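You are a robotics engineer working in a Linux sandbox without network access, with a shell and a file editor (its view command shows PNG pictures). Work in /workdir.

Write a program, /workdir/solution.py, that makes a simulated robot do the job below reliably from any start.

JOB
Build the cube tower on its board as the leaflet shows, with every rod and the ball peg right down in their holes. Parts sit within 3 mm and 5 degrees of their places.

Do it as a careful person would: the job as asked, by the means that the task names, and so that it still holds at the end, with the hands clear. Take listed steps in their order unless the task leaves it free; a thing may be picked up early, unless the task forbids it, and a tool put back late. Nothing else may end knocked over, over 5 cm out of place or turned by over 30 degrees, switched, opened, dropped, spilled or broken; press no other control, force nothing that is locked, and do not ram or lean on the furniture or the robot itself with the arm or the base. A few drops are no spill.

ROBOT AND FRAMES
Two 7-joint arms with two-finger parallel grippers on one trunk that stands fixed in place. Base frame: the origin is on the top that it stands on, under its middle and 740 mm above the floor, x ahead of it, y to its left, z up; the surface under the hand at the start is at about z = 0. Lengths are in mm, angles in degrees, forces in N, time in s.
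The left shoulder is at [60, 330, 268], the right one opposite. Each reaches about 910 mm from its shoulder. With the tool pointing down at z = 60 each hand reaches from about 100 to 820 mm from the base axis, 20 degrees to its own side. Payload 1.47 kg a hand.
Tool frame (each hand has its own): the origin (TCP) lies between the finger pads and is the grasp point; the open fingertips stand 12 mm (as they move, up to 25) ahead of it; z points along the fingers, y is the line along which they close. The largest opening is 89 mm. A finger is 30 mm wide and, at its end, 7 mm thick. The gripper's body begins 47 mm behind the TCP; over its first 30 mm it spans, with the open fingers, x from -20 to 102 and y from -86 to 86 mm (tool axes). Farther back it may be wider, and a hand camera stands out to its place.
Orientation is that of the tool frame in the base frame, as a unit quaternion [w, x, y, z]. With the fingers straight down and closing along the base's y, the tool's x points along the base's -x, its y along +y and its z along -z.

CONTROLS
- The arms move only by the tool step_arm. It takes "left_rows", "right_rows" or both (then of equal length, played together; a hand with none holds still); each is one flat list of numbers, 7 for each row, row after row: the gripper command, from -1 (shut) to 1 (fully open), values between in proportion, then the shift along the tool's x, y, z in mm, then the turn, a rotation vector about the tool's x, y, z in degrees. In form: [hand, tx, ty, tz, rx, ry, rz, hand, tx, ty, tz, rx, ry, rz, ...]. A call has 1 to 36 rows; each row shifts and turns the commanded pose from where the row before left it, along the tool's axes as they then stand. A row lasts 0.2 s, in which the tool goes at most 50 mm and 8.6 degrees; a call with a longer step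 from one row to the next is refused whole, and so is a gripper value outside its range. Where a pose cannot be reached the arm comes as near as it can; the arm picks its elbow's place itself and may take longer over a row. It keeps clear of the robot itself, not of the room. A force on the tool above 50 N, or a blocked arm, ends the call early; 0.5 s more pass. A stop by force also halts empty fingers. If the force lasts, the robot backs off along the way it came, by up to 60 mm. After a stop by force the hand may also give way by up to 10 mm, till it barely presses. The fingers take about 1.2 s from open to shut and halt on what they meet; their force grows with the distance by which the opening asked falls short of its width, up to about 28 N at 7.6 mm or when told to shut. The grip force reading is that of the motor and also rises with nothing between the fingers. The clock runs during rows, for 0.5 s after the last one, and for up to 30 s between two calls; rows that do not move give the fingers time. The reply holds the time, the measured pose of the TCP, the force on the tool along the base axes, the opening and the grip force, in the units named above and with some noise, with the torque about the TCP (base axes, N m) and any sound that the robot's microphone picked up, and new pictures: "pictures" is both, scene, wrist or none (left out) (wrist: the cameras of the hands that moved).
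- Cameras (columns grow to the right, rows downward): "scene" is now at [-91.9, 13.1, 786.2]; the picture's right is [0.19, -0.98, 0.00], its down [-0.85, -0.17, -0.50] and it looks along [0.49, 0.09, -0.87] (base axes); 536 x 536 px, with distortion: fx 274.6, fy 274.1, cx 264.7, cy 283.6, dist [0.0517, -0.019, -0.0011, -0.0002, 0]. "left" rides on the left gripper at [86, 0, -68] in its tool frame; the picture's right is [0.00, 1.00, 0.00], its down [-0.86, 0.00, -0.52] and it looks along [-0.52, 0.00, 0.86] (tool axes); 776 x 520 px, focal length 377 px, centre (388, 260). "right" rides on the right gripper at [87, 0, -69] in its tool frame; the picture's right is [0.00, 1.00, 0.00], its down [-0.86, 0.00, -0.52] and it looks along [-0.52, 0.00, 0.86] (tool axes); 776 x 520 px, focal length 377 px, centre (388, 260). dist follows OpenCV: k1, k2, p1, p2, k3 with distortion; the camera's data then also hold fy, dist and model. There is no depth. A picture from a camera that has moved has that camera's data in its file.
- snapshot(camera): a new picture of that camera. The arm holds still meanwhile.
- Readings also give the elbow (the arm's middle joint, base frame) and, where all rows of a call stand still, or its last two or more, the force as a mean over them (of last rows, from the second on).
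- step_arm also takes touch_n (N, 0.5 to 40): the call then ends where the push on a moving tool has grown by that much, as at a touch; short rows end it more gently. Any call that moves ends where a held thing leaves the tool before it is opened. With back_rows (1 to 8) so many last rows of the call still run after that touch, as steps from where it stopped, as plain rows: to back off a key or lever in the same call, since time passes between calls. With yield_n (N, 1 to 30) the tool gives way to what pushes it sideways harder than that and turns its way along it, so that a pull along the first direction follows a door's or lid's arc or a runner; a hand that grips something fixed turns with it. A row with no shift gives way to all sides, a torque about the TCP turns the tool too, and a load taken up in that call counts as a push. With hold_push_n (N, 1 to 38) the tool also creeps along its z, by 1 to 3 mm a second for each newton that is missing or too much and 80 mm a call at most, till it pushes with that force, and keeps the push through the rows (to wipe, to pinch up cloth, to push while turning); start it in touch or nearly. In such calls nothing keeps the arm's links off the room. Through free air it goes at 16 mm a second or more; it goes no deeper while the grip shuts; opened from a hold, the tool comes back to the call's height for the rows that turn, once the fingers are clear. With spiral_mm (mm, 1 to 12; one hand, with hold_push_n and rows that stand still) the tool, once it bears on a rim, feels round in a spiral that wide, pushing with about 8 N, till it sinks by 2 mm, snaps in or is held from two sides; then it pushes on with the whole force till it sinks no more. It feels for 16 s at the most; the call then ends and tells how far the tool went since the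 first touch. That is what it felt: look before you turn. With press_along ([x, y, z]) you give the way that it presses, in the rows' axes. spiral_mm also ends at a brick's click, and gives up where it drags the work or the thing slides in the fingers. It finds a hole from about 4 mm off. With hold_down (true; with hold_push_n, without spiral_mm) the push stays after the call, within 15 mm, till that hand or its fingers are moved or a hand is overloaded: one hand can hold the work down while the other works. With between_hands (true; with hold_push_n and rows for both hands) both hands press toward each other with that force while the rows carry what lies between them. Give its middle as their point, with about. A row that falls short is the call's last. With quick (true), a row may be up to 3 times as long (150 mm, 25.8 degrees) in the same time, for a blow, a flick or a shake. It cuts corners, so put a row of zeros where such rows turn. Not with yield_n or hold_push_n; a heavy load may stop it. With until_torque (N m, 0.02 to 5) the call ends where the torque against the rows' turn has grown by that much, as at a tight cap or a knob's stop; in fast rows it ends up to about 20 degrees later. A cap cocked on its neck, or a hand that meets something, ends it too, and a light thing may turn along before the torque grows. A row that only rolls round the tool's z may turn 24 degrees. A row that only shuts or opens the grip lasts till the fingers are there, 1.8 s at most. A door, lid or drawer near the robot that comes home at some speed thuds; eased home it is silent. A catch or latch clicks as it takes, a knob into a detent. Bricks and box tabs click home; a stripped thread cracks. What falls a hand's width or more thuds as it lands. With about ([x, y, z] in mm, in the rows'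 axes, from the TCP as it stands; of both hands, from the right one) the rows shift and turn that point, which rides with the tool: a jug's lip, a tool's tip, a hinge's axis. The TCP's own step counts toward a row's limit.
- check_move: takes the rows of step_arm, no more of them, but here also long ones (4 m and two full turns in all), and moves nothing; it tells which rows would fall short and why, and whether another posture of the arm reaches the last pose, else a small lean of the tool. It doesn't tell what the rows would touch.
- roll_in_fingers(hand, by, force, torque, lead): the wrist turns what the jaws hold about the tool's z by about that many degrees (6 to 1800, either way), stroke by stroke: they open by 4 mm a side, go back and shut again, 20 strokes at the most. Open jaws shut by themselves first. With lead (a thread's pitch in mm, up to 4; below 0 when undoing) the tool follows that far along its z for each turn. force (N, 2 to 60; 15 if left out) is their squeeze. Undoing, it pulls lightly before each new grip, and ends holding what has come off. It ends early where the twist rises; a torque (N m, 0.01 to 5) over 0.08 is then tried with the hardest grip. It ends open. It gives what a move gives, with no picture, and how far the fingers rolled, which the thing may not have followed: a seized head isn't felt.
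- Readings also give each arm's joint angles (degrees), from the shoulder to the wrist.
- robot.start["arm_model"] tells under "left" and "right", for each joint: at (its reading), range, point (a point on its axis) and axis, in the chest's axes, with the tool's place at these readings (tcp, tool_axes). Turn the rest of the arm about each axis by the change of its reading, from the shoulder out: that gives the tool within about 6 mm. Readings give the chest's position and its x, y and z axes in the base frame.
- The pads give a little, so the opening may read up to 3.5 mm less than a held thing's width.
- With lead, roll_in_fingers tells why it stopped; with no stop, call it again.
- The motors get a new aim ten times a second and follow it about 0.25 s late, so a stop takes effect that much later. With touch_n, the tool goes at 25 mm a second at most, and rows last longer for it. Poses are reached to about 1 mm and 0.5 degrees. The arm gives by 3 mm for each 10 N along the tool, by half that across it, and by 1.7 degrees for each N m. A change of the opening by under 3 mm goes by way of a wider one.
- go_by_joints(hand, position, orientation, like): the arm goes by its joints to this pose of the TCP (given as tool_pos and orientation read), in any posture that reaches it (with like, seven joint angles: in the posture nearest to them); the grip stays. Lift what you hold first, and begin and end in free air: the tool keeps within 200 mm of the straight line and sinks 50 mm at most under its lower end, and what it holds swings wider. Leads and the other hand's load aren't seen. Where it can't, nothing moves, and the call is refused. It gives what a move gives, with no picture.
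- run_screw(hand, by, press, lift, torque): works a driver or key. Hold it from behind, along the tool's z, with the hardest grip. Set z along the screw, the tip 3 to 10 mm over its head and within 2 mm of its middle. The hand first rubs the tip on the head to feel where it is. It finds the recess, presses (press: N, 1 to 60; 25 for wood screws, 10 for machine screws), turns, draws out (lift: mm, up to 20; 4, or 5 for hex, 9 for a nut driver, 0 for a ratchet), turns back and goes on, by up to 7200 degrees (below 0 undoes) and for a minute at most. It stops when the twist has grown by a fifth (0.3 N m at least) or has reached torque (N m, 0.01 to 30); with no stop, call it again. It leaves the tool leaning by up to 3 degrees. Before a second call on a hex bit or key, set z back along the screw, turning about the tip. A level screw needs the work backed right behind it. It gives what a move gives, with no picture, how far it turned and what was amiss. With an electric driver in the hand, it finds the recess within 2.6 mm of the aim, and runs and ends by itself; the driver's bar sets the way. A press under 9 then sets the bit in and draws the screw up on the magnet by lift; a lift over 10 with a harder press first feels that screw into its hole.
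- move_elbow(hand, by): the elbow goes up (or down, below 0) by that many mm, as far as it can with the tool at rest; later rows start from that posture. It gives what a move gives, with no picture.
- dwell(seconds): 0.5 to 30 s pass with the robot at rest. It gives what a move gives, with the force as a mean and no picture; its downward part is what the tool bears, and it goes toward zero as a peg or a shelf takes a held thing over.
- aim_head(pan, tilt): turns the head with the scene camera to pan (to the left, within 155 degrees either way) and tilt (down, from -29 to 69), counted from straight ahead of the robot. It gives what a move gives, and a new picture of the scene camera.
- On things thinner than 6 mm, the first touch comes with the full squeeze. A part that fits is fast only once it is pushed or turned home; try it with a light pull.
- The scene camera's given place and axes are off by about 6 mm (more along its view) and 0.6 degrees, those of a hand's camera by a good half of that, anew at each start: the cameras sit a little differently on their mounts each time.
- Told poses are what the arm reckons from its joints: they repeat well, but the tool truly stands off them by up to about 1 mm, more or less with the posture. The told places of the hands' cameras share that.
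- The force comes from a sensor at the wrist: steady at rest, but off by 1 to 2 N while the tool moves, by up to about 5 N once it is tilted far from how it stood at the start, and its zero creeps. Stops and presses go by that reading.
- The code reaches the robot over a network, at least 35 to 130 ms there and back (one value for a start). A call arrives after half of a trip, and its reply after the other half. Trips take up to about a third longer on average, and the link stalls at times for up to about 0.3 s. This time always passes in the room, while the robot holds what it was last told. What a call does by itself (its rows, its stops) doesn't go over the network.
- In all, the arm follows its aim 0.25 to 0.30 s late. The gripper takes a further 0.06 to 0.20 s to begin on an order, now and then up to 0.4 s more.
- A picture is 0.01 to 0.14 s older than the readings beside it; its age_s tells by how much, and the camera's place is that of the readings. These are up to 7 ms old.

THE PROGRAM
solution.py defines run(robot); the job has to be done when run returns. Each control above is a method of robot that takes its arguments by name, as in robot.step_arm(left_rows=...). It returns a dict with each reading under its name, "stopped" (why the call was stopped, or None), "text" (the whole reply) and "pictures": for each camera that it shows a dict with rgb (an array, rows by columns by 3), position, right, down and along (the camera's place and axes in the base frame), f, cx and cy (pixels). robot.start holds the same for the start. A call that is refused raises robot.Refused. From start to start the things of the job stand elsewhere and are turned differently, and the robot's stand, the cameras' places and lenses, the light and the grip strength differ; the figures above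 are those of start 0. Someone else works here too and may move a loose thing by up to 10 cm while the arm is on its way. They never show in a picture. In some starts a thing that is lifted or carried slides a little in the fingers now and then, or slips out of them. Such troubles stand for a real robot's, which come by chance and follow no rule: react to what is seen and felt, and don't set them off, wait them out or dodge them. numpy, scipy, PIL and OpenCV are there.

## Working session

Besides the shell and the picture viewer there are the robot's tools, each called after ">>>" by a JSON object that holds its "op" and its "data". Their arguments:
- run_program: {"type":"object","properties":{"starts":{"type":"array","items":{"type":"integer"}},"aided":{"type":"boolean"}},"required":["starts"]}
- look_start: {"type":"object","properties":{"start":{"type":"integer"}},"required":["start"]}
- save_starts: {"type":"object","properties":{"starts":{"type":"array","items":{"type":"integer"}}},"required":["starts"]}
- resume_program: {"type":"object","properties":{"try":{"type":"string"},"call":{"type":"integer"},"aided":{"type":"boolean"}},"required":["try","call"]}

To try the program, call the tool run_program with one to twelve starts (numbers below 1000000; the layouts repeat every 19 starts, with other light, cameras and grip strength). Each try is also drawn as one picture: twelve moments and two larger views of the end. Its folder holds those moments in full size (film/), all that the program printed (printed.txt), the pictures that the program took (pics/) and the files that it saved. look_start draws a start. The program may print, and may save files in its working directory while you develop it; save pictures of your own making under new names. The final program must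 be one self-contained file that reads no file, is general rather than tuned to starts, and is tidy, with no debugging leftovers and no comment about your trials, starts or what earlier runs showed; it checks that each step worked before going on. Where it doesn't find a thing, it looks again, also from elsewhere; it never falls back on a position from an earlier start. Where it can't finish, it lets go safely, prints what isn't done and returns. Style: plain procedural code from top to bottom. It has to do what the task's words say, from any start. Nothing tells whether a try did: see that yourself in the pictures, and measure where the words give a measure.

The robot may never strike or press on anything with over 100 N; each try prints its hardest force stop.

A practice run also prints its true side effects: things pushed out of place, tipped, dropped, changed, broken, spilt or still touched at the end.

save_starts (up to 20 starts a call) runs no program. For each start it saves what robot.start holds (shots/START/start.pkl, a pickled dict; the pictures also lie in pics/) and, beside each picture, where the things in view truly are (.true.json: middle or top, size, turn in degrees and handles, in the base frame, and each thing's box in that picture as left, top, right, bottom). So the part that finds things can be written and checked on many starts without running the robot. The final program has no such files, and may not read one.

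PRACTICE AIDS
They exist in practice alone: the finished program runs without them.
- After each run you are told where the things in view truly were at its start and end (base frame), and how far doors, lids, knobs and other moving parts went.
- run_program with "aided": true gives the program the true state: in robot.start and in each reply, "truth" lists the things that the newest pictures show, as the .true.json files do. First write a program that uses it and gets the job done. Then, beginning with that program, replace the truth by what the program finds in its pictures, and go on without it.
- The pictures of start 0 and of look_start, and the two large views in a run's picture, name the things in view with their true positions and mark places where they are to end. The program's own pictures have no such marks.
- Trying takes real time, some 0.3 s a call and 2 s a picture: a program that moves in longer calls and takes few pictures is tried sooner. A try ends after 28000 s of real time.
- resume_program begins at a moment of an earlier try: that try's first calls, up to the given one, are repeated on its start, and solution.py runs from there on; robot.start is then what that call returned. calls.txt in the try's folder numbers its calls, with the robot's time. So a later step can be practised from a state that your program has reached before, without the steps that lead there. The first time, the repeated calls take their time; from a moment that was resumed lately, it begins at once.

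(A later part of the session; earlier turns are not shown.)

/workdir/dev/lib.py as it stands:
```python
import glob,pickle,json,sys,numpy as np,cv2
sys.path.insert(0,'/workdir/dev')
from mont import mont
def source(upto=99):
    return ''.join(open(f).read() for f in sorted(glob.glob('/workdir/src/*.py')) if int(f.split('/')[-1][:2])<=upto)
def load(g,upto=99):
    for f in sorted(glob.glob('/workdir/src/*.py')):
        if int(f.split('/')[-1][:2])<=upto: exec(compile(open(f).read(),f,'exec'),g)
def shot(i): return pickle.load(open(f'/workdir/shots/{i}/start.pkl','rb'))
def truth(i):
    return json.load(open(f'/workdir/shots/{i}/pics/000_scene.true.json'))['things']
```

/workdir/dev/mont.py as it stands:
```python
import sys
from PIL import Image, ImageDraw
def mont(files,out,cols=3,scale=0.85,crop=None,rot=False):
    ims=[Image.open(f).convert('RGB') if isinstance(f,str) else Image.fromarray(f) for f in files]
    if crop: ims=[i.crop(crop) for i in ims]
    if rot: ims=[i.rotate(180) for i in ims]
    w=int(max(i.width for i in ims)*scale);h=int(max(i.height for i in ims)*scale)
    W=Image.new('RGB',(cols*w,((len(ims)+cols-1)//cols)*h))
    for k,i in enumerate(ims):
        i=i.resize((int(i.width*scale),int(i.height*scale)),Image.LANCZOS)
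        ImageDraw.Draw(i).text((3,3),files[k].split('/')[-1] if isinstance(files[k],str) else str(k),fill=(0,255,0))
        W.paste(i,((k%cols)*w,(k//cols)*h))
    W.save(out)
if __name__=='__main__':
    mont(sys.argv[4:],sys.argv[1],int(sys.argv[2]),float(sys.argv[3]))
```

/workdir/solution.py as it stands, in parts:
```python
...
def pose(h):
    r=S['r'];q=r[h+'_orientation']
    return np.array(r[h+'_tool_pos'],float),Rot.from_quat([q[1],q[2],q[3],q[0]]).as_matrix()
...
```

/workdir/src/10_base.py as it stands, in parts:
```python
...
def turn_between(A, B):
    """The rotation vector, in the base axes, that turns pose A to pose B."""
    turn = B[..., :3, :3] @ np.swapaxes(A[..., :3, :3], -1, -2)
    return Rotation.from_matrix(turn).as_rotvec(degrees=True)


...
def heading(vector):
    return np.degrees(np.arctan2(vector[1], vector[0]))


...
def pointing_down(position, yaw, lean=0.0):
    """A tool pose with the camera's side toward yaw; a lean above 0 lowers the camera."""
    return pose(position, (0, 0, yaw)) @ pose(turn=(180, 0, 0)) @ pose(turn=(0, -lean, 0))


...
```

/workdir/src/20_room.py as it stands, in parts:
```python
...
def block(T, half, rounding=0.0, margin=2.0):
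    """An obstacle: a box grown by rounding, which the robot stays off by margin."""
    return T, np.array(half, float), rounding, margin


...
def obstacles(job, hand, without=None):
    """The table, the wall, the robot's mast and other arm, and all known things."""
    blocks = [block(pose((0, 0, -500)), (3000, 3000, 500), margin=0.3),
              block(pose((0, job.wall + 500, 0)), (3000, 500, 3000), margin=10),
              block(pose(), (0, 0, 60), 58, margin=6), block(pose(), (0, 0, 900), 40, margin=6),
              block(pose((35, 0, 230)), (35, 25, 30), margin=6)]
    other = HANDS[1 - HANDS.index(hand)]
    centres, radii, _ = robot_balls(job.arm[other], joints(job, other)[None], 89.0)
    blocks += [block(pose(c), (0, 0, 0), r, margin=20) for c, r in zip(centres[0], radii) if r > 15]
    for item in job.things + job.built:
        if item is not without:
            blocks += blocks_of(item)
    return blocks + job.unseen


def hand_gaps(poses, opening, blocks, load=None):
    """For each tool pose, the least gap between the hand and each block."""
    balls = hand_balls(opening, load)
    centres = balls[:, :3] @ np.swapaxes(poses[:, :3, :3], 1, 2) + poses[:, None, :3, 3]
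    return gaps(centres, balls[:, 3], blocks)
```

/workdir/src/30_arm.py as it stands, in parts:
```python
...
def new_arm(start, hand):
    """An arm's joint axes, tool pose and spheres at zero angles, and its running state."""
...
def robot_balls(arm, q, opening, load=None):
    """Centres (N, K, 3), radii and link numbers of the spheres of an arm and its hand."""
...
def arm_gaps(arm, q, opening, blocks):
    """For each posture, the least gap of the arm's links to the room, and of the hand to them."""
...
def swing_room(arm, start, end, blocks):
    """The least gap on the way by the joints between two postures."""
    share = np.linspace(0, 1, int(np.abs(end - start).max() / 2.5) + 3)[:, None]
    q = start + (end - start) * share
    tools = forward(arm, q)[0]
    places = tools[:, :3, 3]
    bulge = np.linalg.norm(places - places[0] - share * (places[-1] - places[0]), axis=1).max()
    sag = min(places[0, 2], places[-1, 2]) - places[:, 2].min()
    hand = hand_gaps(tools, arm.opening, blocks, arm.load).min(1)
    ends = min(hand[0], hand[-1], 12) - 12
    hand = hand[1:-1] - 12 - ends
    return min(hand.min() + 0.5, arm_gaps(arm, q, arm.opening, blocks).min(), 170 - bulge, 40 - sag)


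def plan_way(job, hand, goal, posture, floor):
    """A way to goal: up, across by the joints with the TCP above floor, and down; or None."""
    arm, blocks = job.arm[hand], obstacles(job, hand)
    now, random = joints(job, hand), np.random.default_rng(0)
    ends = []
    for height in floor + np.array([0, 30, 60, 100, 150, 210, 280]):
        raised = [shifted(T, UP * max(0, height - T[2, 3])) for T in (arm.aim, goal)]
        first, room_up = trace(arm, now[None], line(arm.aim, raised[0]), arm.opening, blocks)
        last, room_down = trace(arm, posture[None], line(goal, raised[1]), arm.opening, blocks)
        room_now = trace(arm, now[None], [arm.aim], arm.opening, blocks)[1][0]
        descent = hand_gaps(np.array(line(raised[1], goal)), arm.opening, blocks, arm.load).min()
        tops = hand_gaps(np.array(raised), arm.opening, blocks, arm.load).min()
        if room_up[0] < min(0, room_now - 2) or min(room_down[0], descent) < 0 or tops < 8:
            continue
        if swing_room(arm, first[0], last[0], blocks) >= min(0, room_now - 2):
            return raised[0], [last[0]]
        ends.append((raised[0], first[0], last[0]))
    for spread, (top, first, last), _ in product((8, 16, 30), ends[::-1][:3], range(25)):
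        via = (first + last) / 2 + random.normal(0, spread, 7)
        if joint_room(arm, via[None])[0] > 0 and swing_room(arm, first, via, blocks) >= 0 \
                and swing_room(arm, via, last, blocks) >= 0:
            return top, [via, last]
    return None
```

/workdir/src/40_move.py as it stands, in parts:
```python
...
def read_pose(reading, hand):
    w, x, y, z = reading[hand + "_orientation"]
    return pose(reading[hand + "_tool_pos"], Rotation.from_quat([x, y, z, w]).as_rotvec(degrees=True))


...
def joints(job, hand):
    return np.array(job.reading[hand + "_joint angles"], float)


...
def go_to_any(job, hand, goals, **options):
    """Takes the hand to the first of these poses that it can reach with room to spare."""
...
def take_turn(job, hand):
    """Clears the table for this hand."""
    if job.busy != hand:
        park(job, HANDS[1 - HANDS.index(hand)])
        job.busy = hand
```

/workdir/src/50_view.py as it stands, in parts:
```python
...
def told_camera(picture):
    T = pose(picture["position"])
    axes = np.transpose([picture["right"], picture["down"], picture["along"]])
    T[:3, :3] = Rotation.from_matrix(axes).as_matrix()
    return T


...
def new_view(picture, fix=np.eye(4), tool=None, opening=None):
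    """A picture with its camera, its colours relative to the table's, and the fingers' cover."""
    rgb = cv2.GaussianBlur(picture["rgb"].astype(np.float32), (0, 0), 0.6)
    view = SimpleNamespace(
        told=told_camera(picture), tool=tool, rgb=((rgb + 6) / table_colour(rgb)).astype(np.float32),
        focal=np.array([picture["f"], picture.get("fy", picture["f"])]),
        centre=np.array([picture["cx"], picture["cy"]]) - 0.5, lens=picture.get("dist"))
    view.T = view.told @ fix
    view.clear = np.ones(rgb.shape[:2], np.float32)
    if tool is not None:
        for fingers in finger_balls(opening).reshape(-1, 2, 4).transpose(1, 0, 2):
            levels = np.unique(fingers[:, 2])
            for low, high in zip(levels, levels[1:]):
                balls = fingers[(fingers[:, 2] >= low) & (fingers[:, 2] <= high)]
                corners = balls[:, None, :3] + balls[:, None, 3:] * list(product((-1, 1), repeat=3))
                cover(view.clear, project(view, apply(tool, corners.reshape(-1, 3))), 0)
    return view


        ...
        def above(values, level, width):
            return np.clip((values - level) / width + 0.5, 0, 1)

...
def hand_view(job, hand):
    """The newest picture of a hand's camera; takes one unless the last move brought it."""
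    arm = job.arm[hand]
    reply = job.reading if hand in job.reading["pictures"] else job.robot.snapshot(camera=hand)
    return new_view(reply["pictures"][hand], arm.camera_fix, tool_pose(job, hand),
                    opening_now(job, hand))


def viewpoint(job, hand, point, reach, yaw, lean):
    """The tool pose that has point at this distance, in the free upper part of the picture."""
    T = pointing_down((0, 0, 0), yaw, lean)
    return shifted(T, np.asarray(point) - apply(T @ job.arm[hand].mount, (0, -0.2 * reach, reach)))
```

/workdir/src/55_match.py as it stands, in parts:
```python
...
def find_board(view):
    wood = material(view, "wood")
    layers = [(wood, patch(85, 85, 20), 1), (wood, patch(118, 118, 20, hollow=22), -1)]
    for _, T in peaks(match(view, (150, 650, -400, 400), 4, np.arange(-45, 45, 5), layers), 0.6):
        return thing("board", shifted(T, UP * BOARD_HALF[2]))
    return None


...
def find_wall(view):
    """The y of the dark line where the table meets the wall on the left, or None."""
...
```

```bash
cd /workdir; cat > src/60_start.py <<'E'
# ---------------------------------------------------------------- getting to know the table

def look(job, hand, goals):
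    """A picture from the first of these tool poses that the hand can get to, or None."""
    take_turn(job, hand)
    return hand_view(job, hand) if go_to_any(job, hand, goals) else None


def bearing(job, hand, point):
    """The yaw at which the wrist is in the middle of its range, with the hand over point."""
    return heading(np.asarray(point) - job.arm[hand].shoulder)


def look_down(job, hand, point, reach=380.0, turn=0.0):
    """A picture of the table round this point, from above."""
    ahead = bearing(job, hand, point) + turn
    return look(job, hand, [viewpoint(job, hand, point, reach, ahead + by, lean)
                            for lean in (-15, 0) for by in (0, 50, -50, 100, -100)])


def board_views(job, hand):
    middle, views = job.board.T[:3, 3], []
    ahead = bearing(job, hand, middle)
    for turn, height, back in ((-100, 190, 0), (0, 110, 0), (100, 190, 0), (0, 220, 50)):
        goals = [pointing_down(middle + UP * (height + more), ahead + turn * share) @ pose((-back, 0, 0))
                 for more in (0, 60) for share in (1, 0.6)]
        views.append(look(job, hand, goals))
    return [view for view in views if view is not None]


def survey_views(job, hand):
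    x, y = job.board.T[:2, 3]
    points = [(x + ahead, y + SIDE[hand] * aside, 0)
              for ahead, aside in ((-120, 150), (-120, 400), (130, 400), (130, 150))]
    views = [look_down(job, hand, point) for point in points]
    return [view for view in views if view is not None]


def leaflet_view(job, hand):
    point = job.board.T[:3, 3] + (300, 0, 60)
    return look(job, hand, [viewpoint(job, hand, point, 440, 180 + by * SIDE[hand], lean)
                            for lean in (20, 10) for by in (10, 30, 50)])


def begin(robot):
    job = SimpleNamespace(robot=robot, reading=robot.start, things=[], built=[], busy=None,
                          arm={hand: new_arm(robot.start, hand) for hand in HANDS})
    view = new_view(robot.start["pictures"]["scene"])
    job.board = find_board(view)
    job.wall = (find_wall(view) or 465) - 10
    x, y = job.board.T[:2, 3]
    job.unseen = [block(pose(), (3000, 3000, 60)),
                  block(pose((x + 350, y, 0)), (150, 400, 135)),
                  block(pose((x + 400, y, 0)), (125, 400, 265))]
    return job


E
cat > dev/rec.py <<'E'

# ======== dev recorder
import pickle as _pickle, time as _time
class _Rec:
    def __init__(s,robot):
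        s._r=robot;s.start=robot.start;s.Refused=robot.Refused;s.log=[('start',{},s._slim(robot.start))]
    def _slim(s,r):
        d=dict(r)
        if 'pictures' in d:
            d['pictures']={k:{**p,'rgb':cv2.imencode('.png',p['rgb'])[1]} for k,p in d['pictures'].items()}
        return d
    def __getattr__(s,name):
        f=getattr(s._r,name)
        def call(**kw):
            try: r=f(**kw)
            except s.Refused as e:
                s.log.append((name,kw,{'refused':str(e)}));raise
            s.log.append((name,kw,s._slim(r)));return r
        return call
_run=run
def run(robot):
    rec=_Rec(robot);t=_time.time()
    try: _run(rec)
    finally:
        _pickle.dump(rec.log,open('log.pkl','wb'))
        print('real %.0f s, cpu %.0f s, calls %d'%(_time.time()-t,_time.process_time(),len(rec.log)))
E
cat > dev/build.py <<'E'
import sys
from lib import source
s=source()
for f in sys.argv[1:]: s+='\n'+open('/workdir/dev/'+f).read()
compile(s,'s','exec')
open('/workdir/solution.py','w').write(s.rstrip('\n')+'\n')
E
cat > dev/exp3.py <<'E'
def run(robot):
    job=begin(robot)
    out=[]
    def keep(tag,hand,views):
        for v in views:
            if v is not None: out.append((tag,hand,v.tool,v.opening,v.raw))
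        print(tag,hand,len([v for v in views if v is not None]),job.reading['t'])
    try:
        for hand in HANDS:
            keep('board',hand,board_views(job,hand))
            if hand=='left':
                w=find_wall(new_view(robot.snapshot(camera='scene')['pictures']['scene']))
                print('wall',job.wall,w)
                if w: job.wall=w-10
                keep('leaflet',hand,[leaflet_view(job,hand)])
            keep('survey',hand,survey_views(job,hand))
    finally:
        import pickle
        pickle.dump(out,open('views.pkl','wb'))
E
python3 - <<'E'
p='/workdir/src/50_view.py';s=open(p).read()
s=s.replace("told=told_camera(picture), tool=tool,","told=told_camera(picture), tool=tool, raw=picture, opening=opening,")
open(p,'w').write(s)
E
cat > dev/fake.py <<'E'
"""A kinematic stand-in for the robot, with blank pictures: checks planning without the simulator."""
import numpy as np,copy
class Fake:
    class Refused(Exception): pass
    def __init__(s,g,start):
        s.g=g;s.start=start;s.r={k:v for k,v in start.items()};s.arm={h:g['new_arm'](start,h) for h in g['HANDS']}
        s.q={h:np.array(start[h+'_joint angles'],float) for h in s.arm};s.calls=[]
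    def _reply(s,hand,pics=False):
        g=s.g;T=g['forward'](s.arm[hand],s.q[hand][None])[0][0]
        x,y,z,w=g['Rotation'].from_matrix(T[:3,:3]).as_quat()
        s.r=dict(s.r);s.r.update({hand+'_tool_pos':list(T[:3,3]),hand+'_orientation':[w,x,y,z],hand+'_joint angles':list(s.q[hand]),'stopped':None,'pictures':{}})
        if pics: s.r['pictures']=s.snapshot(camera=hand)['pictures']
        return s.r
    def snapshot(s,camera):
        p=dict(s.start['pictures'][camera])
        if camera!='scene':
            T=s.g['forward'](s.arm[camera],s.q[camera][None])[0][0]@s.arm[camera].mount
            p.update(position=T[:3,3],right=T[:3,0],down=T[:3,1],along=T[:3,2])
        return {'pictures':{camera:p}}
    def step_arm(s,**kw):
        g=s.g;hand='left' if 'left_rows' in kw else 'right';a=s.arm[hand]
        for row in np.reshape(kw[hand+'_rows'],(-1,7)):
            a.aim=a.aim@g['pose'](row[1:4],row[4:7]);s.q[hand]=g['follow'](a,s.q[hand][None],a.aim)[0][0]
        s.r['t']+=0.5+0.2*len(kw[hand+'_rows'])/7;s.r[hand+'_opening']=(row[0]+1)*44.5
        s.calls.append(('step',hand,a.aim[:3,3].round(),s.q[hand].round()))
        return s._reply(hand,kw.get('pictures')=='wrist')
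    def go_by_joints(s,hand,position,orientation,like):
        s.r['t']+=3;s.q[hand]=np.array(like);s.arm[hand].aim=s.g['forward'](s.arm[hand],s.q[hand][None])[0][0]
        s.calls.append(('joints',hand,np.round(position),s.q[hand].round()))
        return s._reply(hand)
E
cd dev; cat > t_fake.py <<'E'
from lib import *
from fake import Fake
import time,io,contextlib,os
load(globals());exec(open('exp3.py').read())
os.chdir('/tmp')
for i in map(int,sys.argv[1:]):
    f=Fake(globals(),shot(i));t=time.time();o=io.StringIO()
    with contextlib.redirect_stdout(o):
        try: run(f)
        except Trouble as e: print('TROUBLE',e)
    print(i,o.getvalue().replace('\n',' | '),len(f.calls),round(time.time()-t,1))
    if len(sys.argv)==2:
        for c in f.calls: print('  ',*c)
E
python3 t_fake.py 0; python3 t_fake.py $(seq 1 18)
```

```text
0 board left 4 15.0 | wall 613.0 623.0 | leaflet left 1 18.0 | survey left 4 30.0 | board right 4 45.0 | survey right 4 57.0 |  19 0.9
   joints right [ 350. -414.  340.] [-16. -34.  -0. 129.   0.  85. -16.]
   joints left [334.  16. 200.] [  49.   -8.    0.  131.   -0.   58. -100.]
   joints left [334.  16. 120.] [ 49.  -1.  -0. 137.  -0.  44.  -0.]
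   joints left [334.  16. 200.] [ 49.  -8.  -0. 131.  -0.  58. 100.]
   joints left [301.  54. 230.] [ 49. -20.  -0. 137.  -0.  63.  -0.]
   joints left [453. -15. 380.] [  48.   -0.    0.   97.  -18.   74. -118.]
   joints left [191. 190. 299.] [ 15. -80.  13. 156.  20.  89. -25.]
   joints left [186. 400. 299.] [-29. -88.  -0. 159.  -0.  94.   0.]
   joints left [432. 409. 299.] [-12. -31.  -0. 139.  -0.  58.   0.]
   joints left [434. 178. 299.] [ 22. -26.  -0. 135.  -0.  56.   0.]
   joints left [350. 443. 340.] [-21. -32.  -0. 128.  -0.  84. -21.]
   joints right [334.  16. 200.] [ 52.  -4.  -0. 126.   0.  58. 100.]
   joints right [334.  16. 120.] [ 52.   3.  -0. 132.   0.  44.  -0.]
   joints right [334.  16. 200.] [  52.   -4.   -0.  126.    0.   58. -100.]
   joints right [303. -23. 230.] [ 52. -15.  -0. 132.   0.  63.  -0.]
   joints right [ 194. -160.  296.] [ 52. -70.  -0. 157.   0.  79.  -0.]
   joints right [ 183. -374.  296.] [-20. -91.  -0. 159.   0.  97.  -0.]
   joints right [ 431. -380.  296.] [ -8. -32.  -0. 140.   0.  58.  -0.]
   joints right [ 435. -149.  296.] [ 26. -24.  -0. 133.   0.  55.  -0.]
1 board left 0 3.0 | wall 455 None | leaflet left 0 3.0 | survey left 0 3.0 | TROUBLE the left hand cannot get out of the way |  1 0.8
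2 board left 4 15.0 | wall 490.0 500.0 | leaflet left 1 18.0 | survey left 4 31.5 | board right 4 46.5 | survey right 4 58.5 |  20 1.2
3 board left 4 15.0 | wall 511.0 521.0 | leaflet left 1 18.0 | survey left 4 30.0 | board right 4 45.0 | survey right 4 57.0 |  19 0.9
4 board left 4 15.0 | wall 517.0 527.0 | leaflet left 1 18.0 | survey left 4 30.0 | board right 4 45.0 | survey right 4 57.0 |  19 0.9
5 board left 4 15.0 | wall 466.0 476.0 | leaflet left 1 18.0 | survey left 4 34.5 | board right 4 49.5 | survey right 4 61.5 |  21 1.1
6 board left 4 15.0 | wall 469.0 479.0 | leaflet left 1 18.0 | survey left 4 34.5 | board right 4 49.5 | survey right 4 61.5 |  21 1.4
7 board left 4 16.5 | wall 574.0 584.0 | leaflet left 1 19.5 | survey left 4 31.5 | board right 4 46.5 | survey right 4 58.5 |  20 1.0
8 board left 4 15.0 | wall 619.0 629.0 | leaflet left 1 18.0 | survey left 4 30.0 | board right 4 45.0 | survey right 4 57.0 |  19 0.9
9 board left 4 15.0 | wall 514.0 524.0 | leaflet left 1 18.0 | survey left 4 30.0 | board right 4 45.0 | survey right 4 57.0 |  19 0.9
10 board left 4 15.0 | wall 496.0 506.0 | leaflet left 1 18.0 | survey left 4 30.0 | board right 4 45.0 | survey right 4 57.0 |  19 0.9
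11 board left 4 15.0 | wall 502.0 512.0 | leaflet left 1 18.0 | survey left 4 30.0 | board right 4 45.0 | survey right 4 57.0 |  19 0.9
12 board left 4 15.0 | wall 523.0 533.0 | leaflet left 1 18.0 | survey left 4 30.0 | board right 4 45.0 | survey right 4 57.0 |  19 0.9
13 board left 0 3.0 | wall 455 None | leaflet left 0 3.0 | survey left 0 3.0 | TROUBLE the left hand cannot get out of the way |  1 0.7
14 board left 4 15.0 | wall 505.0 515.0 | leaflet left 1 18.0 | survey left 4 30.0 | board right 4 45.0 | survey right 4 57.0 |  19 0.9
15 board left 4 15.0 | wall 451.0 461.0 | leaflet left 1 18.0 | survey left 4 33.9 | board right 4 48.9 | survey right 4 60.9 |  21 1.8
16 board left 4 15.0 | wall 463.0 473.0 | leaflet left 1 18.0 | survey left 4 30.0 | board right 4 45.0 | survey right 4 57.0 |  19 1.0
17 board left 4 15.0 | wall 499.0 509.0 | leaflet left 1 18.0 | survey left 4 30.0 | board right 4 45.0 | survey right 4 57.0 |  19 0.9
18 board left 4 15.0 | wall 574.0 584.0 | leaflet left 1 18.0 | survey left 4 30.0 | board right 4 45.0 | survey right 4 57.0 |  19 1.0
```

```bash
cd /workdir; python3 - <<'E'
p='/workdir/src/60_start.py';s=open(p).read()
s=s.replace("""    job.wall = (find_wall(view) or 465) - 10
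""","""    centres, radii, _ = robot_balls(job.arm["left"], joints(job, "left")[None], 89.0)
    job.wall = max((find_wall(view) or 465) - 10, (centres[0, :, 1] + radii).max() + 11)
""")
s=s.replace("for lean in (-15, 0) for by","for lean in (-6, 6) for by")
open(p,'w').write(s)
E
cd dev; python3 t_fake.py 1 13 5 15; python3 build.py exp3.py rec.py
```

```text
1 board left 0 3.0 | wall 521.4358454527555 None | leaflet left 0 3.0 | survey left 0 3.0 | TROUBLE the left hand cannot get out of the way |  1 0.8
13 board left 0 3.0 | wall 548.2316633662757 None | leaflet left 0 3.0 | survey left 0 3.0 | TROUBLE the left hand cannot get out of the way |  1 0.8
5 board left 4 15.0 | wall 469.4956893407042 476.0 | leaflet left 1 18.0 | survey left 4 30.0 | board right 4 45.0 | survey right 4 57.0 |  19 0.9
15 board left 4 15.0 | wall 451.0 461.0 | leaflet left 1 18.0 | survey left 4 30.0 | board right 4 50.6 | survey right 4 62.6 |  22 1.2
```

>>> {"op": "run_program", "data": {"starts": [0,1,5,15]}}

```text
start 0: the program ran to its end; ended at 51 s after 37 calls; force stops 0; side effects: none; picture: runs/005_start0/film.png
truly, at the start (base frame, mm): silver rod middle [290.0, 278.0, 32.0], turned -95.0 degrees; silver rod middle [286.0, 234.0, 32.0], turned -95.0 degrees; silver rod middle [282.0, 190.0, 32.0], turned -95.0 degrees; silver rod middle [334.0, 274.0, 32.0], turned -95.0 degrees; brown two-cube link middle [224.0, 240.0, 14.0], turned 90.0 degrees; brown two-cube link middle [192.0, 400.0, 14.0], turned 156.0 degrees; silver rod middle [330.0, 230.0, 32.0], turned -95.0 degrees; silver rod middle [326.0, 186.0, 32.0], turned -95.0 degrees; silver rod middle [256.0, -120.0, 32.0], turned -94.0 degrees; silver rod middle [253.0, -164.0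, 32.0], turned -94.0 degrees; red three-cube link middle [489.0, -64.0, 14.0], turned -76.0 degrees; red three-cube link middle [488.0, -213.0, 14.0], turned 121.0 degrees; silver rod middle [249.0, -208.0, 32.0], turned -94.0 degrees; silver rod middle [300.0, -124.0, 32.0], turned -94.0 degrees; red three-cube link middle [427.0, 214.0, 14.0], turned -91.0 degrees; silver rod middle [297.0, -168.0, 32.0], turned -94.0 degrees
truly, at the end (base frame, mm): silver rod middle [290.0, 278.0, 32.0], turned -95.0 degrees; silver rod middle [286.0, 234.0, 32.0], turned -95.0 degrees; silver rod middle [282.0, 190.0, 32.0], turned -95.0 degrees; silver rod middle [334.0, 274.0, 32.0], turned -95.0 degrees; brown two-cube link middle [224.0, 240.0, 14.0], turned 90.0 degrees; brown two-cube link middle [192.0, 400.0, 14.0], turned 156.0 degrees; silver rod middle [330.0, 230.0, 32.0], turned -95.0 degrees; silver rod middle [326.0, 186.0, 32.0], turned -95.0 degrees; silver rod middle [256.0, -120.0, 32.0], turned -94.0 degrees; silver rod middle [253.0, -164.0, 32.0], turned -94.0 degrees; red three-cube link middle [489.0, -64.0, 14.0], turned -76.0 degrees; red three-cube link middle [488.0, -213.0, 14.0], turned 121.0 degrees; silver rod middle [249.0, -208.0, 32.0], turned -94.0 degrees; silver rod middle [300.0, -124.0, 32.0], turned -94.0 degrees; red three-cube link middle [427.0, 214.0, 14.0], turned -91.0 degrees; silver rod middle [297.0, -168.0, 32.0], turned -94.0 degrees
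board left 4 14.3
wall 613.0 626.0
leaflet left 1 17.6
survey left 4 27.4
board right 4 41.9
survey right 4 51.0
real 76 s, cpu 2 s, calls 38

start 1: the program crashed; ended at 4 s after 2 calls; force stops 0; side effects: none; picture: runs/005_start1/film.png
truly, at the start (base frame, mm): silver rod middle [237.0, 297.0, 32.0], turned -97.0 degrees; silver rod middle [231.0, 253.0, 32.0], turned -97.0 degrees; silver rod middle [226.0, 209.0, 32.0], turned -97.0 degrees; silver rod middle [280.0, 291.0, 32.0], turned -97.0 degrees; brown two-cube link middle [365.0, 332.0, 14.0], turned 105.0 degrees; brown two-cube link middle [498.0, 168.0, 14.0], turned 66.0 degrees; silver rod middle [275.0, 248.0, 32.0], turned -97.0 degrees; silver rod middle [269.0, 204.0, 32.0], turned -97.0 degrees; silver rod middle [171.0, -122.0, 32.0], turned -87.0 degrees; silver rod middle [173.0, -166.0, 32.0], turned -87.0 degrees; red three-cube link middle [501.0, -35.0, 14.0], turned -52.0 degrees; red three-cube link middle [557.0, -264.0, 14.0], turned -132.0 degrees; silver rod middle [175.0, -210.0, 32.0], turned -87.0 degrees; silver rod middle [215.0, -120.0, 32.0], turned -87.0 degrees; red three-cube link middle [152.0, 30.0, 14.0], turned -103.0 degrees; silver rod middle [217.0, -164.0, 32.0], turned -87.0 degrees
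truly, at the end (base frame, mm): silver rod middle [237.0, 297.0, 32.0], turned -97.0 degrees; silver rod middle [231.0, 253.0, 32.0], turned -97.0 degrees; silver rod middle [226.0, 209.0, 32.0], turned -97.0 degrees; silver rod middle [280.0, 291.0, 32.0], turned -97.0 degrees; brown two-cube link middle [365.0, 332.0, 14.0], turned 105.0 degrees; brown two-cube link middle [498.0, 168.0, 14.0], turned 66.0 degrees; silver rod middle [275.0, 248.0, 32.0], turned -97.0 degrees; silver rod middle [269.0, 204.0, 32.0], turned -97.0 degrees; silver rod middle [171.0, -122.0, 32.0], turned -87.0 degrees; silver rod middle [173.0, -166.0, 32.0], turned -87.0 degrees; red three-cube link middle [501.0, -35.0, 14.0], turned -52.0 degrees; red three-cube link middle [557.0, -264.0, 14.0], turned -132.0 degrees; silver rod middle [175.0, -210.0, 32.0], turned -87.0 degrees; silver rod middle [215.0, -120.0, 32.0], turned -87.0 degrees; red three-cube link middle [152.0, 30.0, 14.0], turned -103.0 degrees; silver rod middle [217.0, -164.0, 32.0], turned -87.0 degrees
board left 0 3.6
wall 521.4358454527555 None
leaflet left 0 3.6
survey left 0 3.6
real 6 s, cpu 1 s, calls 3
Traceback (most recent call last):
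  File "solution.py", line 813, in run
    try: _run(rec)
         ~~~~^^^^^
  File "solution.py", line 780, in run
    keep('board',hand,board_views(job,hand))
                      ~~~~~~~~~~~^^^^^^^^^^
  File "solution.py", line 738, in board_views
    views.append(look(job, hand, goals))
                 ~~~~^^^^^^^^^^^^^^^^^^
  File "solution.py", line 716, in look
    take_turn(job, hand)
    ~~~~~~~~~^^^^^^^^^^^
  File "solution.py", line 523, in take_turn
    park(job, HANDS[1 - HANDS.index(hand)])
    ~~~~^^^^^^^^^^^^^^^^^^^^^^^^^^^^^^^^^^^
  File "solution.py", line 517, in park
    raise Trouble("the %s hand cannot get out of the way" % hand)
<run_path>.Trouble: the left hand cannot get out of the way

start 5: the program ran to its end; ended at 49 s after 37 calls; force stops 0; side effects: none; picture: runs/005_start5/film.png
truly, at the start (base frame, mm): silver rod middle [409.0, 146.0, 32.0], turned -107.0 degrees; silver rod middle [395.0, 104.0, 32.0], turned -107.0 degrees; silver rod middle [382.0, 62.0, 32.0], turned -107.0 degrees; silver rod middle [451.0, 133.0, 32.0], turned -107.0 degrees; brown two-cube link middle [282.0, 140.0, 14.0], turned 106.0 degrees; brown two-cube link middle [586.0, 124.0, 14.0], turned -136.0 degrees; silver rod middle [437.0, 91.0, 32.0], turned -107.0 degrees; silver rod middle [424.0, 49.0, 32.0], turned -107.0 degrees; silver rod middle [246.0, -326.0, 32.0], turned -115.0 degrees; silver rod middle [227.0, -366.0, 32.0], turned -115.0 degrees; red three-cube link middle [448.0, -348.0, 14.0], turned -64.0 degrees; red three-cube link middle [388.0, -499.0, 14.0], turned -145.0 degrees; silver rod middle [209.0, -406.0, 32.0], turned -115.0 degrees; silver rod middle [286.0, -345.0, 32.0], turned -115.0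 degrees; red three-cube link middle [487.0, -110.0, 14.0], turned -89.0 degrees; silver rod middle [267.0, -385.0, 32.0], turned -115.0 degrees
truly, at the end (base frame, mm): silver rod middle [409.0, 146.0, 32.0], turned -107.0 degrees; silver rod middle [395.0, 104.0, 32.0], turned -107.0 degrees; silver rod middle [382.0, 62.0, 32.0], turned -107.0 degrees; silver rod middle [451.0, 133.0, 32.0], turned -107.0 degrees; brown two-cube link middle [282.0, 140.0, 14.0], turned 106.0 degrees; brown two-cube link middle [586.0, 124.0, 14.0], turned -136.0 degrees; silver rod middle [437.0, 91.0, 32.0], turned -107.0 degrees; silver rod middle [424.0, 49.0, 32.0], turned -107.0 degrees; silver rod middle [246.0, -326.0, 32.0], turned -115.0 degrees; silver rod middle [227.0, -366.0, 32.0], turned -115.0 degrees; red three-cube link middle [448.0, -348.0, 14.0], turned -64.0 degrees; red three-cube link middle [388.0, -499.0, 14.0], turned -145.0 degrees; silver rod middle [209.0, -406.0, 32.0], turned -115.0 degrees; silver rod middle [286.0, -345.0, 32.0], turned -115.0 degrees; red three-cube link middle [487.0, -110.0, 14.0], turned -89.0 degrees; silver rod middle [267.0, -385.0, 32.0], turned -115.0 degrees
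board left 4 15.1
wall 469.4956893407042 473.0
leaflet left 1 18.4
survey left 4 26.5
board right 4 41.2
survey right 4 49.3
real 73 s, cpu 2 s, calls 38

start 15: the program ran to its end; ended at 54 s after 40 calls; force stops 0; side effects: none; picture: runs/005_start15/film.png
truly, at the start (base frame, mm): silver rod middle [180.0, 120.0, 32.0], turned -63.0 degrees; brown two-cube link middle [231.0, 270.0, 14.0], turned -6.0 degrees; brown two-cube link middle [567.0, 118.0, 14.0], turned -178.0 degrees; silver rod middle [200.0, 81.0, 32.0], turned -63.0 degrees; silver rod middle [165.0, -288.0, 32.0], turned -81.0 degrees; silver rod middle [172.0, -332.0, 32.0], turned -81.0 degrees; red three-cube link middle [345.0, -310.0, 14.0], turned 122.0 degrees; red three-cube link middle [443.0, -355.0, 14.0], turned -84.0 degrees; silver rod middle [179.0, -375.0, 32.0], turned -81.0 degrees; silver rod middle [209.0, -282.0, 32.0], turned -81.0 degrees; red three-cube link middle [441.0, -124.0, 14.0], turned -106.0 degrees; silver rod middle [215.0, -325.0, 32.0], turned -81.0 degrees; brown cube middle [480.0, 179.0, 14.0], turned -90.0 degrees; yellow ball peg middle [296.0, -427.0, 21.0], turned 157.0 degrees; leaflet middle [605.0, -159.0, 133.0], turned -93.0 degrees; tower board middle [285.0, -130.0, 10.0], turned -90.0 degrees
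truly, at the end (base frame, mm): silver rod middle [141.0, 100.0, 32.0], turned -63.0 degrees; silver rod middle [161.0, 61.0, 32.0], turned -63.0 degrees; silver rod middle [181.0, 22.0, 32.0], turned -63.0 degrees; silver rod middle [180.0, 120.0, 32.0], turned -63.0 degrees; brown two-cube link middle [231.0, 270.0, 14.0], turned -6.0 degrees; brown two-cube link middle [567.0, 118.0, 14.0], turned -178.0 degrees; silver rod middle [200.0, 81.0, 32.0], turned -63.0 degrees; silver rod middle [220.0, 42.0, 32.0], turned -63.0 degrees; silver rod middle [165.0, -288.0, 32.0], turned -81.0 degrees; silver rod middle [172.0, -332.0, 32.0], turned -81.0 degrees; red three-cube link middle [345.0, -310.0, 14.0], turned 122.0 degrees; red three-cube link middle [443.0, -355.0, 14.0], turned -84.0 degrees; silver rod middle [179.0, -375.0, 32.0], turned -81.0 degrees; silver rod middle [209.0, -282.0, 32.0], turned -81.0 degrees; red three-cube link middle [441.0, -124.0, 14.0], turned -106.0 degrees; silver rod middle [215.0, -325.0, 32.0], turned -81.0 degrees
board left 4 14.0
wall 451.0 461.0
leaflet left 1 17.2
survey left 4 26.8
board right 4 45.6
survey right 4 54.4
real 79 s, cpu 2 s, calls 41
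```

```bash
ls /workdir/runs
```

```text
002_start14
003_start2
004_start2
005_start0
005_start1
005_start15
005_start5
```

```bash
cd /workdir/dev; cat >> lib.py <<'E'
def getlog(run):
    L=pickle.load(open(f'/workdir/runs/{run}/log.pkl','rb'))
    for n,kw,r in L:
        for p in r.get('pictures',{}).values(): p['rgb']=cv2.imdecode(p['rgb'],cv2.IMREAD_UNCHANGED)
    return L
def getviews(run): return pickle.load(open(f'/workdir/runs/{run}/views.pkl','rb'))
E
cat > t_j.py <<'E'
from lib import *
load(globals())
np.set_printoptions(suppress=True,linewidth=200)
L=getlog('005_start15');t=0
for n,kw,r in L[1:]:
    if n=='go_by_joints':
        h=kw['hand'];x=read_pose(r,h);w,a,b,c=kw['orientation'];G=pose(kw['position'],Rotation.from_quat([a,b,c,w]).as_rotvec(degrees=True))
        print(h,round(r['t']-t,1),np.round(kw['like']),np.round(np.array(r[h+'_joint angles'])-kw['like'],1),(x[:3,3]-G[:3,3]).round(1),turn_between(G,x).round(2),r['stopped'],[k for k in r if k not in L[0][2]])
    t=r.get('t',t)
print(L[1][2]['text'][-300:])
print({k:v for k,v in L[3][2].items() if k!='pictures'})
V=getviews('005_start15')
mont([v[4]['rgb'] for v in V[:9]],'../v/a.png',3,0.8)
E
python3 t_j.py
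```

```text
right 3.2 [-39. -20.  -0. 119.   0.  81. -39.] [ 1.7  0.1 -1.6 -0.  -0.3  0.1  0.3] [-0.2 -0.3 -0.4] [ 0.23 -0.11 -0.  ] None []
left 1.9 [  65.   10.   -0.  109.   -0.   61. -100.] [-2.7  0.   2.8  0.  -0.3 -0.1  0.4] [-0.1 -0.4 -0.4] [-0.14  0.21  0.14] None []
left 3.0 [ 65.  16.   0. 115.  -0.  49.   0.] [-0.8 -0.   0.7 -0.  -0.1 -0.1 -0. ] [ 0.3 -0.3  0.1] [-0.19  0.12 -0.01] None []
left 2.9 [ 65.  10.  -0. 109.  -0.  61. 100.] [ 2.9 -0.1 -3.   0.3  0.7 -0.2 -0.5] [-0.5 -0.3 -0.4] [-0.22 -0.07 -0.1 ] None []
left 3.0 [ 65.  -1.   0. 117.  -0.  63.   0.] [-3.  -0.3  3.   0.4  0.  -0.4 -0. ] [ 0.   0.4 -0.2] [-0.28 -0.23 -0.07] None []
left 3.2 [  63.   22.   -0.   67.  -19.   85. -106.] [-2.9  0.3  4.  -0.6 -1.4  0.7  0.4] [0.2 0.2 0.6] [ 0.11  0.25 -0.19] None []
left 2.4 [  7. -49.  44. 132.  38.  87. -84.] [ 1.8  1.1 -0.8  0.3 -1.  -1.   1.3] [-0.3  0.1 -0. ] [-0.07 -0.01  0.2 ] None []
left 2.8 [-13. -85.  16. 153.  16. 106.  12.] [ 0.5  0.1 -0.  -0.  -0.2 -0.   0.2] [-0.1 -0.1  0.1] [ 0.05 -0.13 -0.12] None []
left 2.1 [-23. -30.  27. 131.  15.  70. -13.] [-1.1 -0.1  0.8 -0.2  0.6  0.2 -0.3] [ 0.7 -0.1 -0.2] [-0.12  0.15  0.15] None []
left 2.3 [ 42.  -3.   0. 111.  -0.  67.   0.] [ 0.5  0.  -0.4  0.1  0.  -0.2  0.2] [ 0.1 -0.5 -0.3] [-0.09 -0.1   0.24] None []
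left 1.3 [ 19. -14.  13. 107.  18. 103.  11.] [ 0.2 -0.3 -0.2  0.2 -0.2 -0.2 -0.2] [0.3 0.5 0.6] [-0.06 -0.33 -0.21] None []
left 1.7 [-26. -38.  22. 122.  14.  94.  -7.] [-0.5 -0.   0.2 -0.   0.2  0.3 -0.3] [-0.5 -0.3 -0.6] [-0.11  0.23 -0.11] None []
right 3.5 [ 41. -34.  -0. 152.   0.  62. 100.] [-2.4  0.2  2.3 -0.1  1.5  0.3 -1.1] [-0.2  0.1 -0.4] [-0.14  0.21 -0.13] None []
right 3.0 [ 41. -25.  -0. 160.   0.  45.  -0.] [-0.  -0.   0.  -0.  -0.   0.1  0. ] [ 0.  -0.1 -0. ] [-0.04  0.11 -0.19] None []
right 2.9 [  41.  -34.   -0.  152.    0.   62. -100.] [ 0.2 -0.2 -0.2  0.  -0.1  0.1  0.1] [-0.1  0.   0.3] [ 0.11 -0.04 -0.05] None []
right 3.0 [ 41. -48.  -0. 155.   0.  73.  -0.] [-0.2 -0.3  0.2  0.1  0.2 -0.1  0. ] [0.1 0.2 0.3] [ 0.19 -0.17 -0.19] None []
right 1.6 [ 23. -82.  -0. 155.  -0. 101.   0.] [-0.7  0.   0.2  0.   0.3  0.1 -0.3] [-0.2  0.1 -0.4] [ 0.03  0.15 -0.24] None []
right 2.9 [-64. -54.  -0. 148.  -0.  80.   0.] [ 1.8  0.3 -1.4 -0.2 -1.   0.1  1. ] [-0.2 -0.4 -0.1] [ 0.28 -0.12 -0.08] None []
right 1.7 [-30. -16.  -0. 123.  -0.  67.   0.] [ 0.9  0.1 -0.8 -0.2 -0.3  0.1  0.2] [ 0.9 -0.   0.2] [-0.05 -0.04  0.02] None []
right 2.6 [  7. -26.  -0. 132.  -0.  68.   0.] [-0.2  0.1  0.  -0.1  0.1  0.2 -0.2] [ 0.4 -0.6  0.1] [0.07 0.15 0.1 ] None []
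orque: [0.01, 0.05, 0.0]
right_opening: 88.9
right_finger_force: 0.0
right_joint angles: [-37.4, -20.2, -1.6, 118.8, -0.3, 81.5, -38.8]
right_elbow: [18.0, -300.1, 560.9]
chest position: [-0.1, -0.1, 268.1]
chest axes: [[1.0, 0.0, 0.0], [0.0, 1.0, 0.0], [0.0, 0.0, 1.0]]
head pan, tilt: [-10.2, 61.9]
{'stopped': None, 'text': 'taken', 'taken': ''}
```

View /workdir/v/a.png

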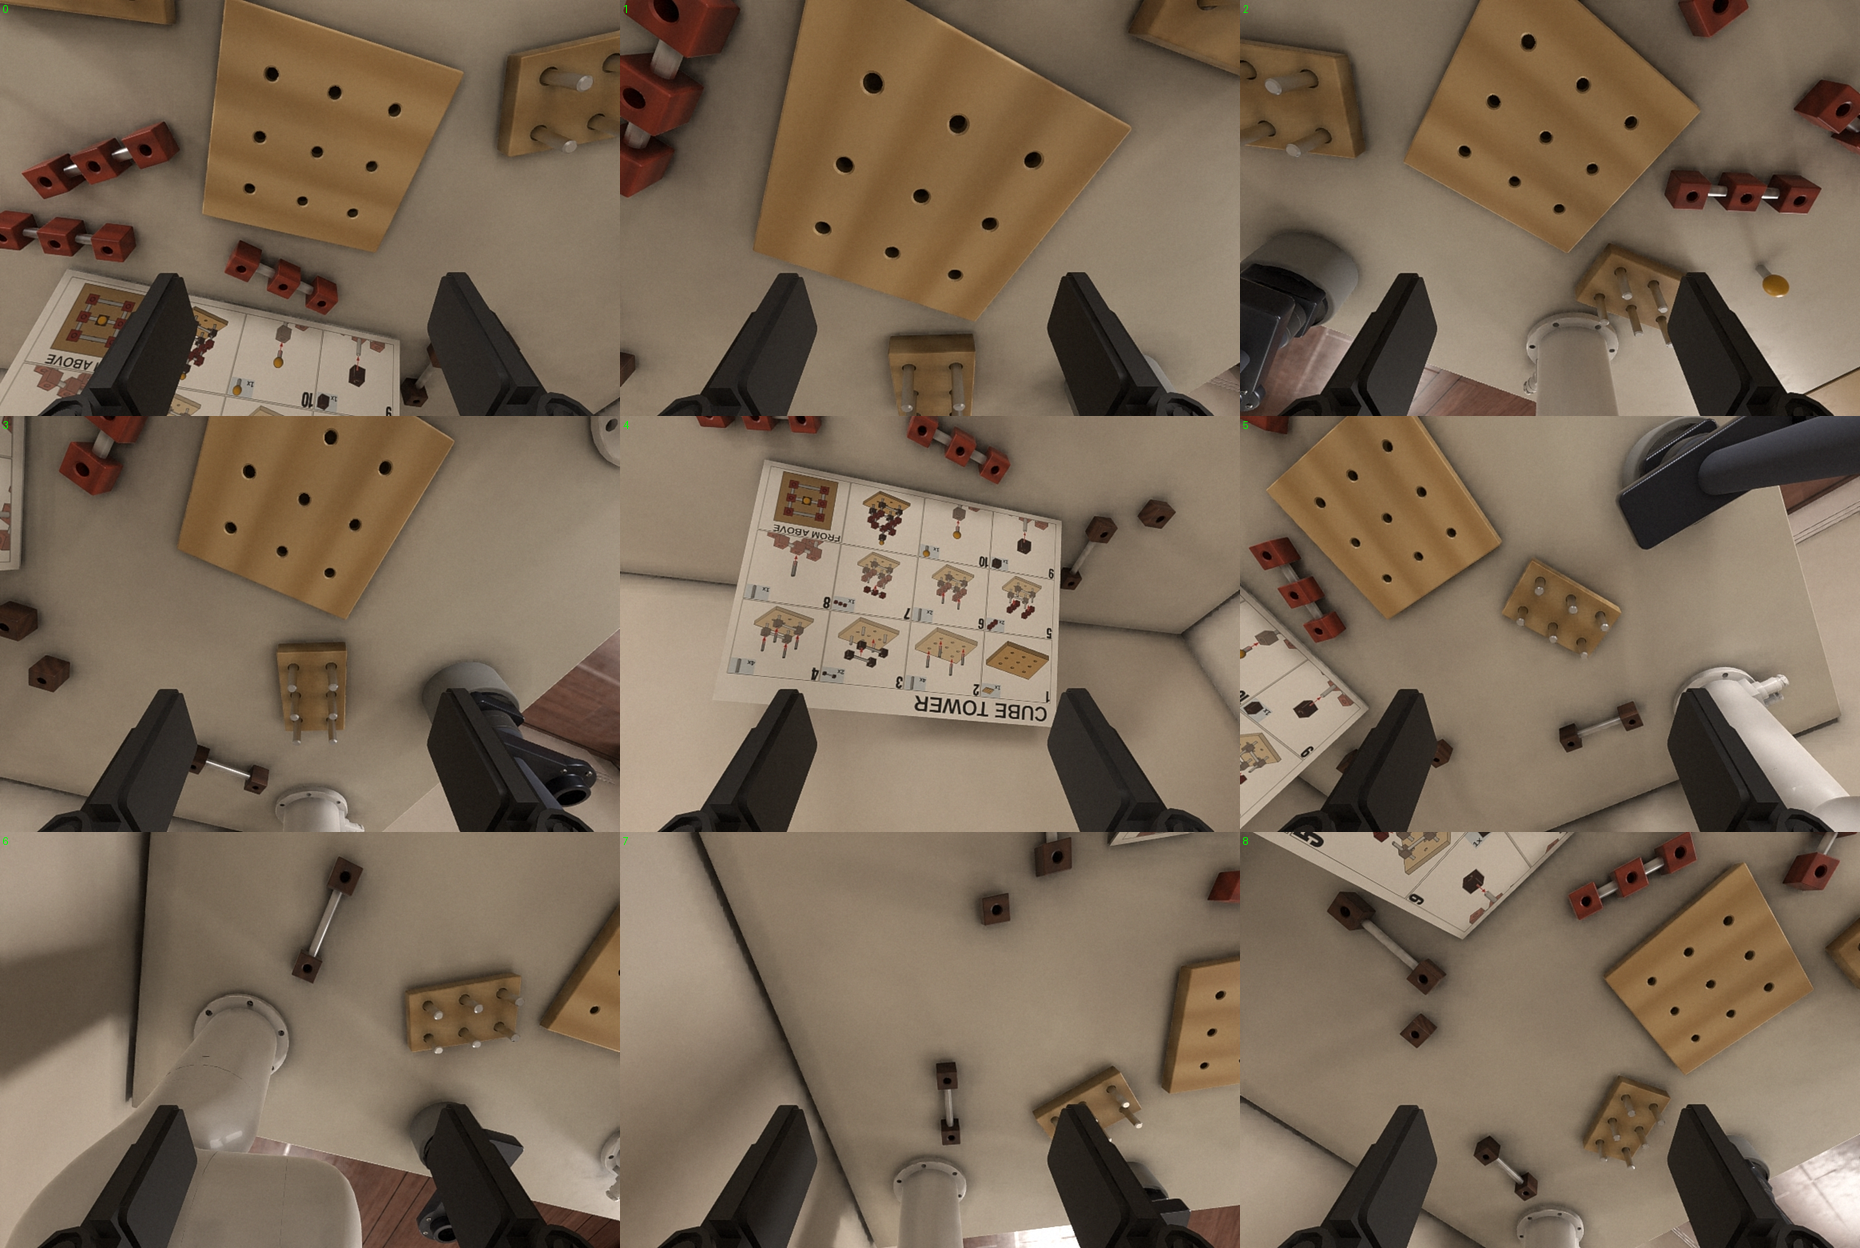

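```bash
cd /workdir; python3 - <<'E'
p='/workdir/src/30_arm.py';s=open(p).read()
old=s[s.index("    hand = hand_gaps(tools, arm.opening, blocks, arm.load).min(1)"):s.index("def plan_way")]
new='''    hand = hand_gaps(tools, arm.opening, blocks, arm.load)
    spare = (hand - np.minimum(hand[[0, -1]].min(0) - 1, 12)).min()
    return min(spare, arm_gaps(arm, q, arm.opening, blocks).min(), 170 - bulge, 40 - sag)


'''
s=s.replace(old,new)
s=s.replace("tops = hand_gaps(np.array(raised), arm.opening, blocks, arm.load).min()","tops = hand_gaps(np.array(raised), arm.opening, blocks[1:], arm.load).min()")
open(p,'w').write(s)
p='/workdir/src/20_room.py';s=open(p).read()
s=s.replace('''    """The table, the wall, the robot's mast and other arm, and all known things."""
    blocks = [block(pose((0, 0, -500)), (3000, 3000, 500), margin=0.3),
              block(pose((0, job.wall + 500, 0)), (3000, 500, 3000), margin=10),''','''    """The wall, the table, the robot's mast and other arm, and all known things."""
    blocks = [block(pose((0, job.wall + 500, 0)), (3000, 500, 3000), margin=10),
              block(pose((0, 0, -500)), (3000, 3000, 500), margin=0.3),''')
open(p,'w').write(s)
E
cd dev; python3 - <<'E'
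from lib import *
load(globals())
from fake import Fake
for i in (1,13):
    job=begin(Fake(globals(),shot(i)));a=job.arm['left']
    print(job.wall,a.aim[:3,3],hand_gaps(a.aim[None],89,obstacles(job,'left'))[0][:2])
E
python3 t_fake.py 1 13 5 15;python3 build.py exp3.py rec.py
```

```text
521.4358454527555 [509.8 422.5 251.7] [  1.21122169 240.04118417]
548.2316633662757 [405.  450.  271.1] [  0.71202004 259.63377945]
1 board left 4 15.0 | wall 521.4358454527555 None | leaflet left 1 18.0 | survey left 4 30.0 | board right 4 45.0 | survey right 4 57.0 |  19 1.1
13 board left 4 15.0 | wall 548.2316633662757 None | leaflet left 1 18.0 | survey left 4 30.0 | board right 4 45.0 | survey right 4 57.0 |  19 1.1
5 board left 4 15.0 | wall 469.4956893407042 476.0 | leaflet left 1 18.0 | survey left 4 30.0 | board right 4 45.0 | survey right 4 57.0 |  19 1.0
15 board left 4 15.0 | wall 451.0 461.0 | leaflet left 1 18.0 | survey left 4 30.0 | board right 4 50.6 | survey right 4 62.6 |  22 1.3
```

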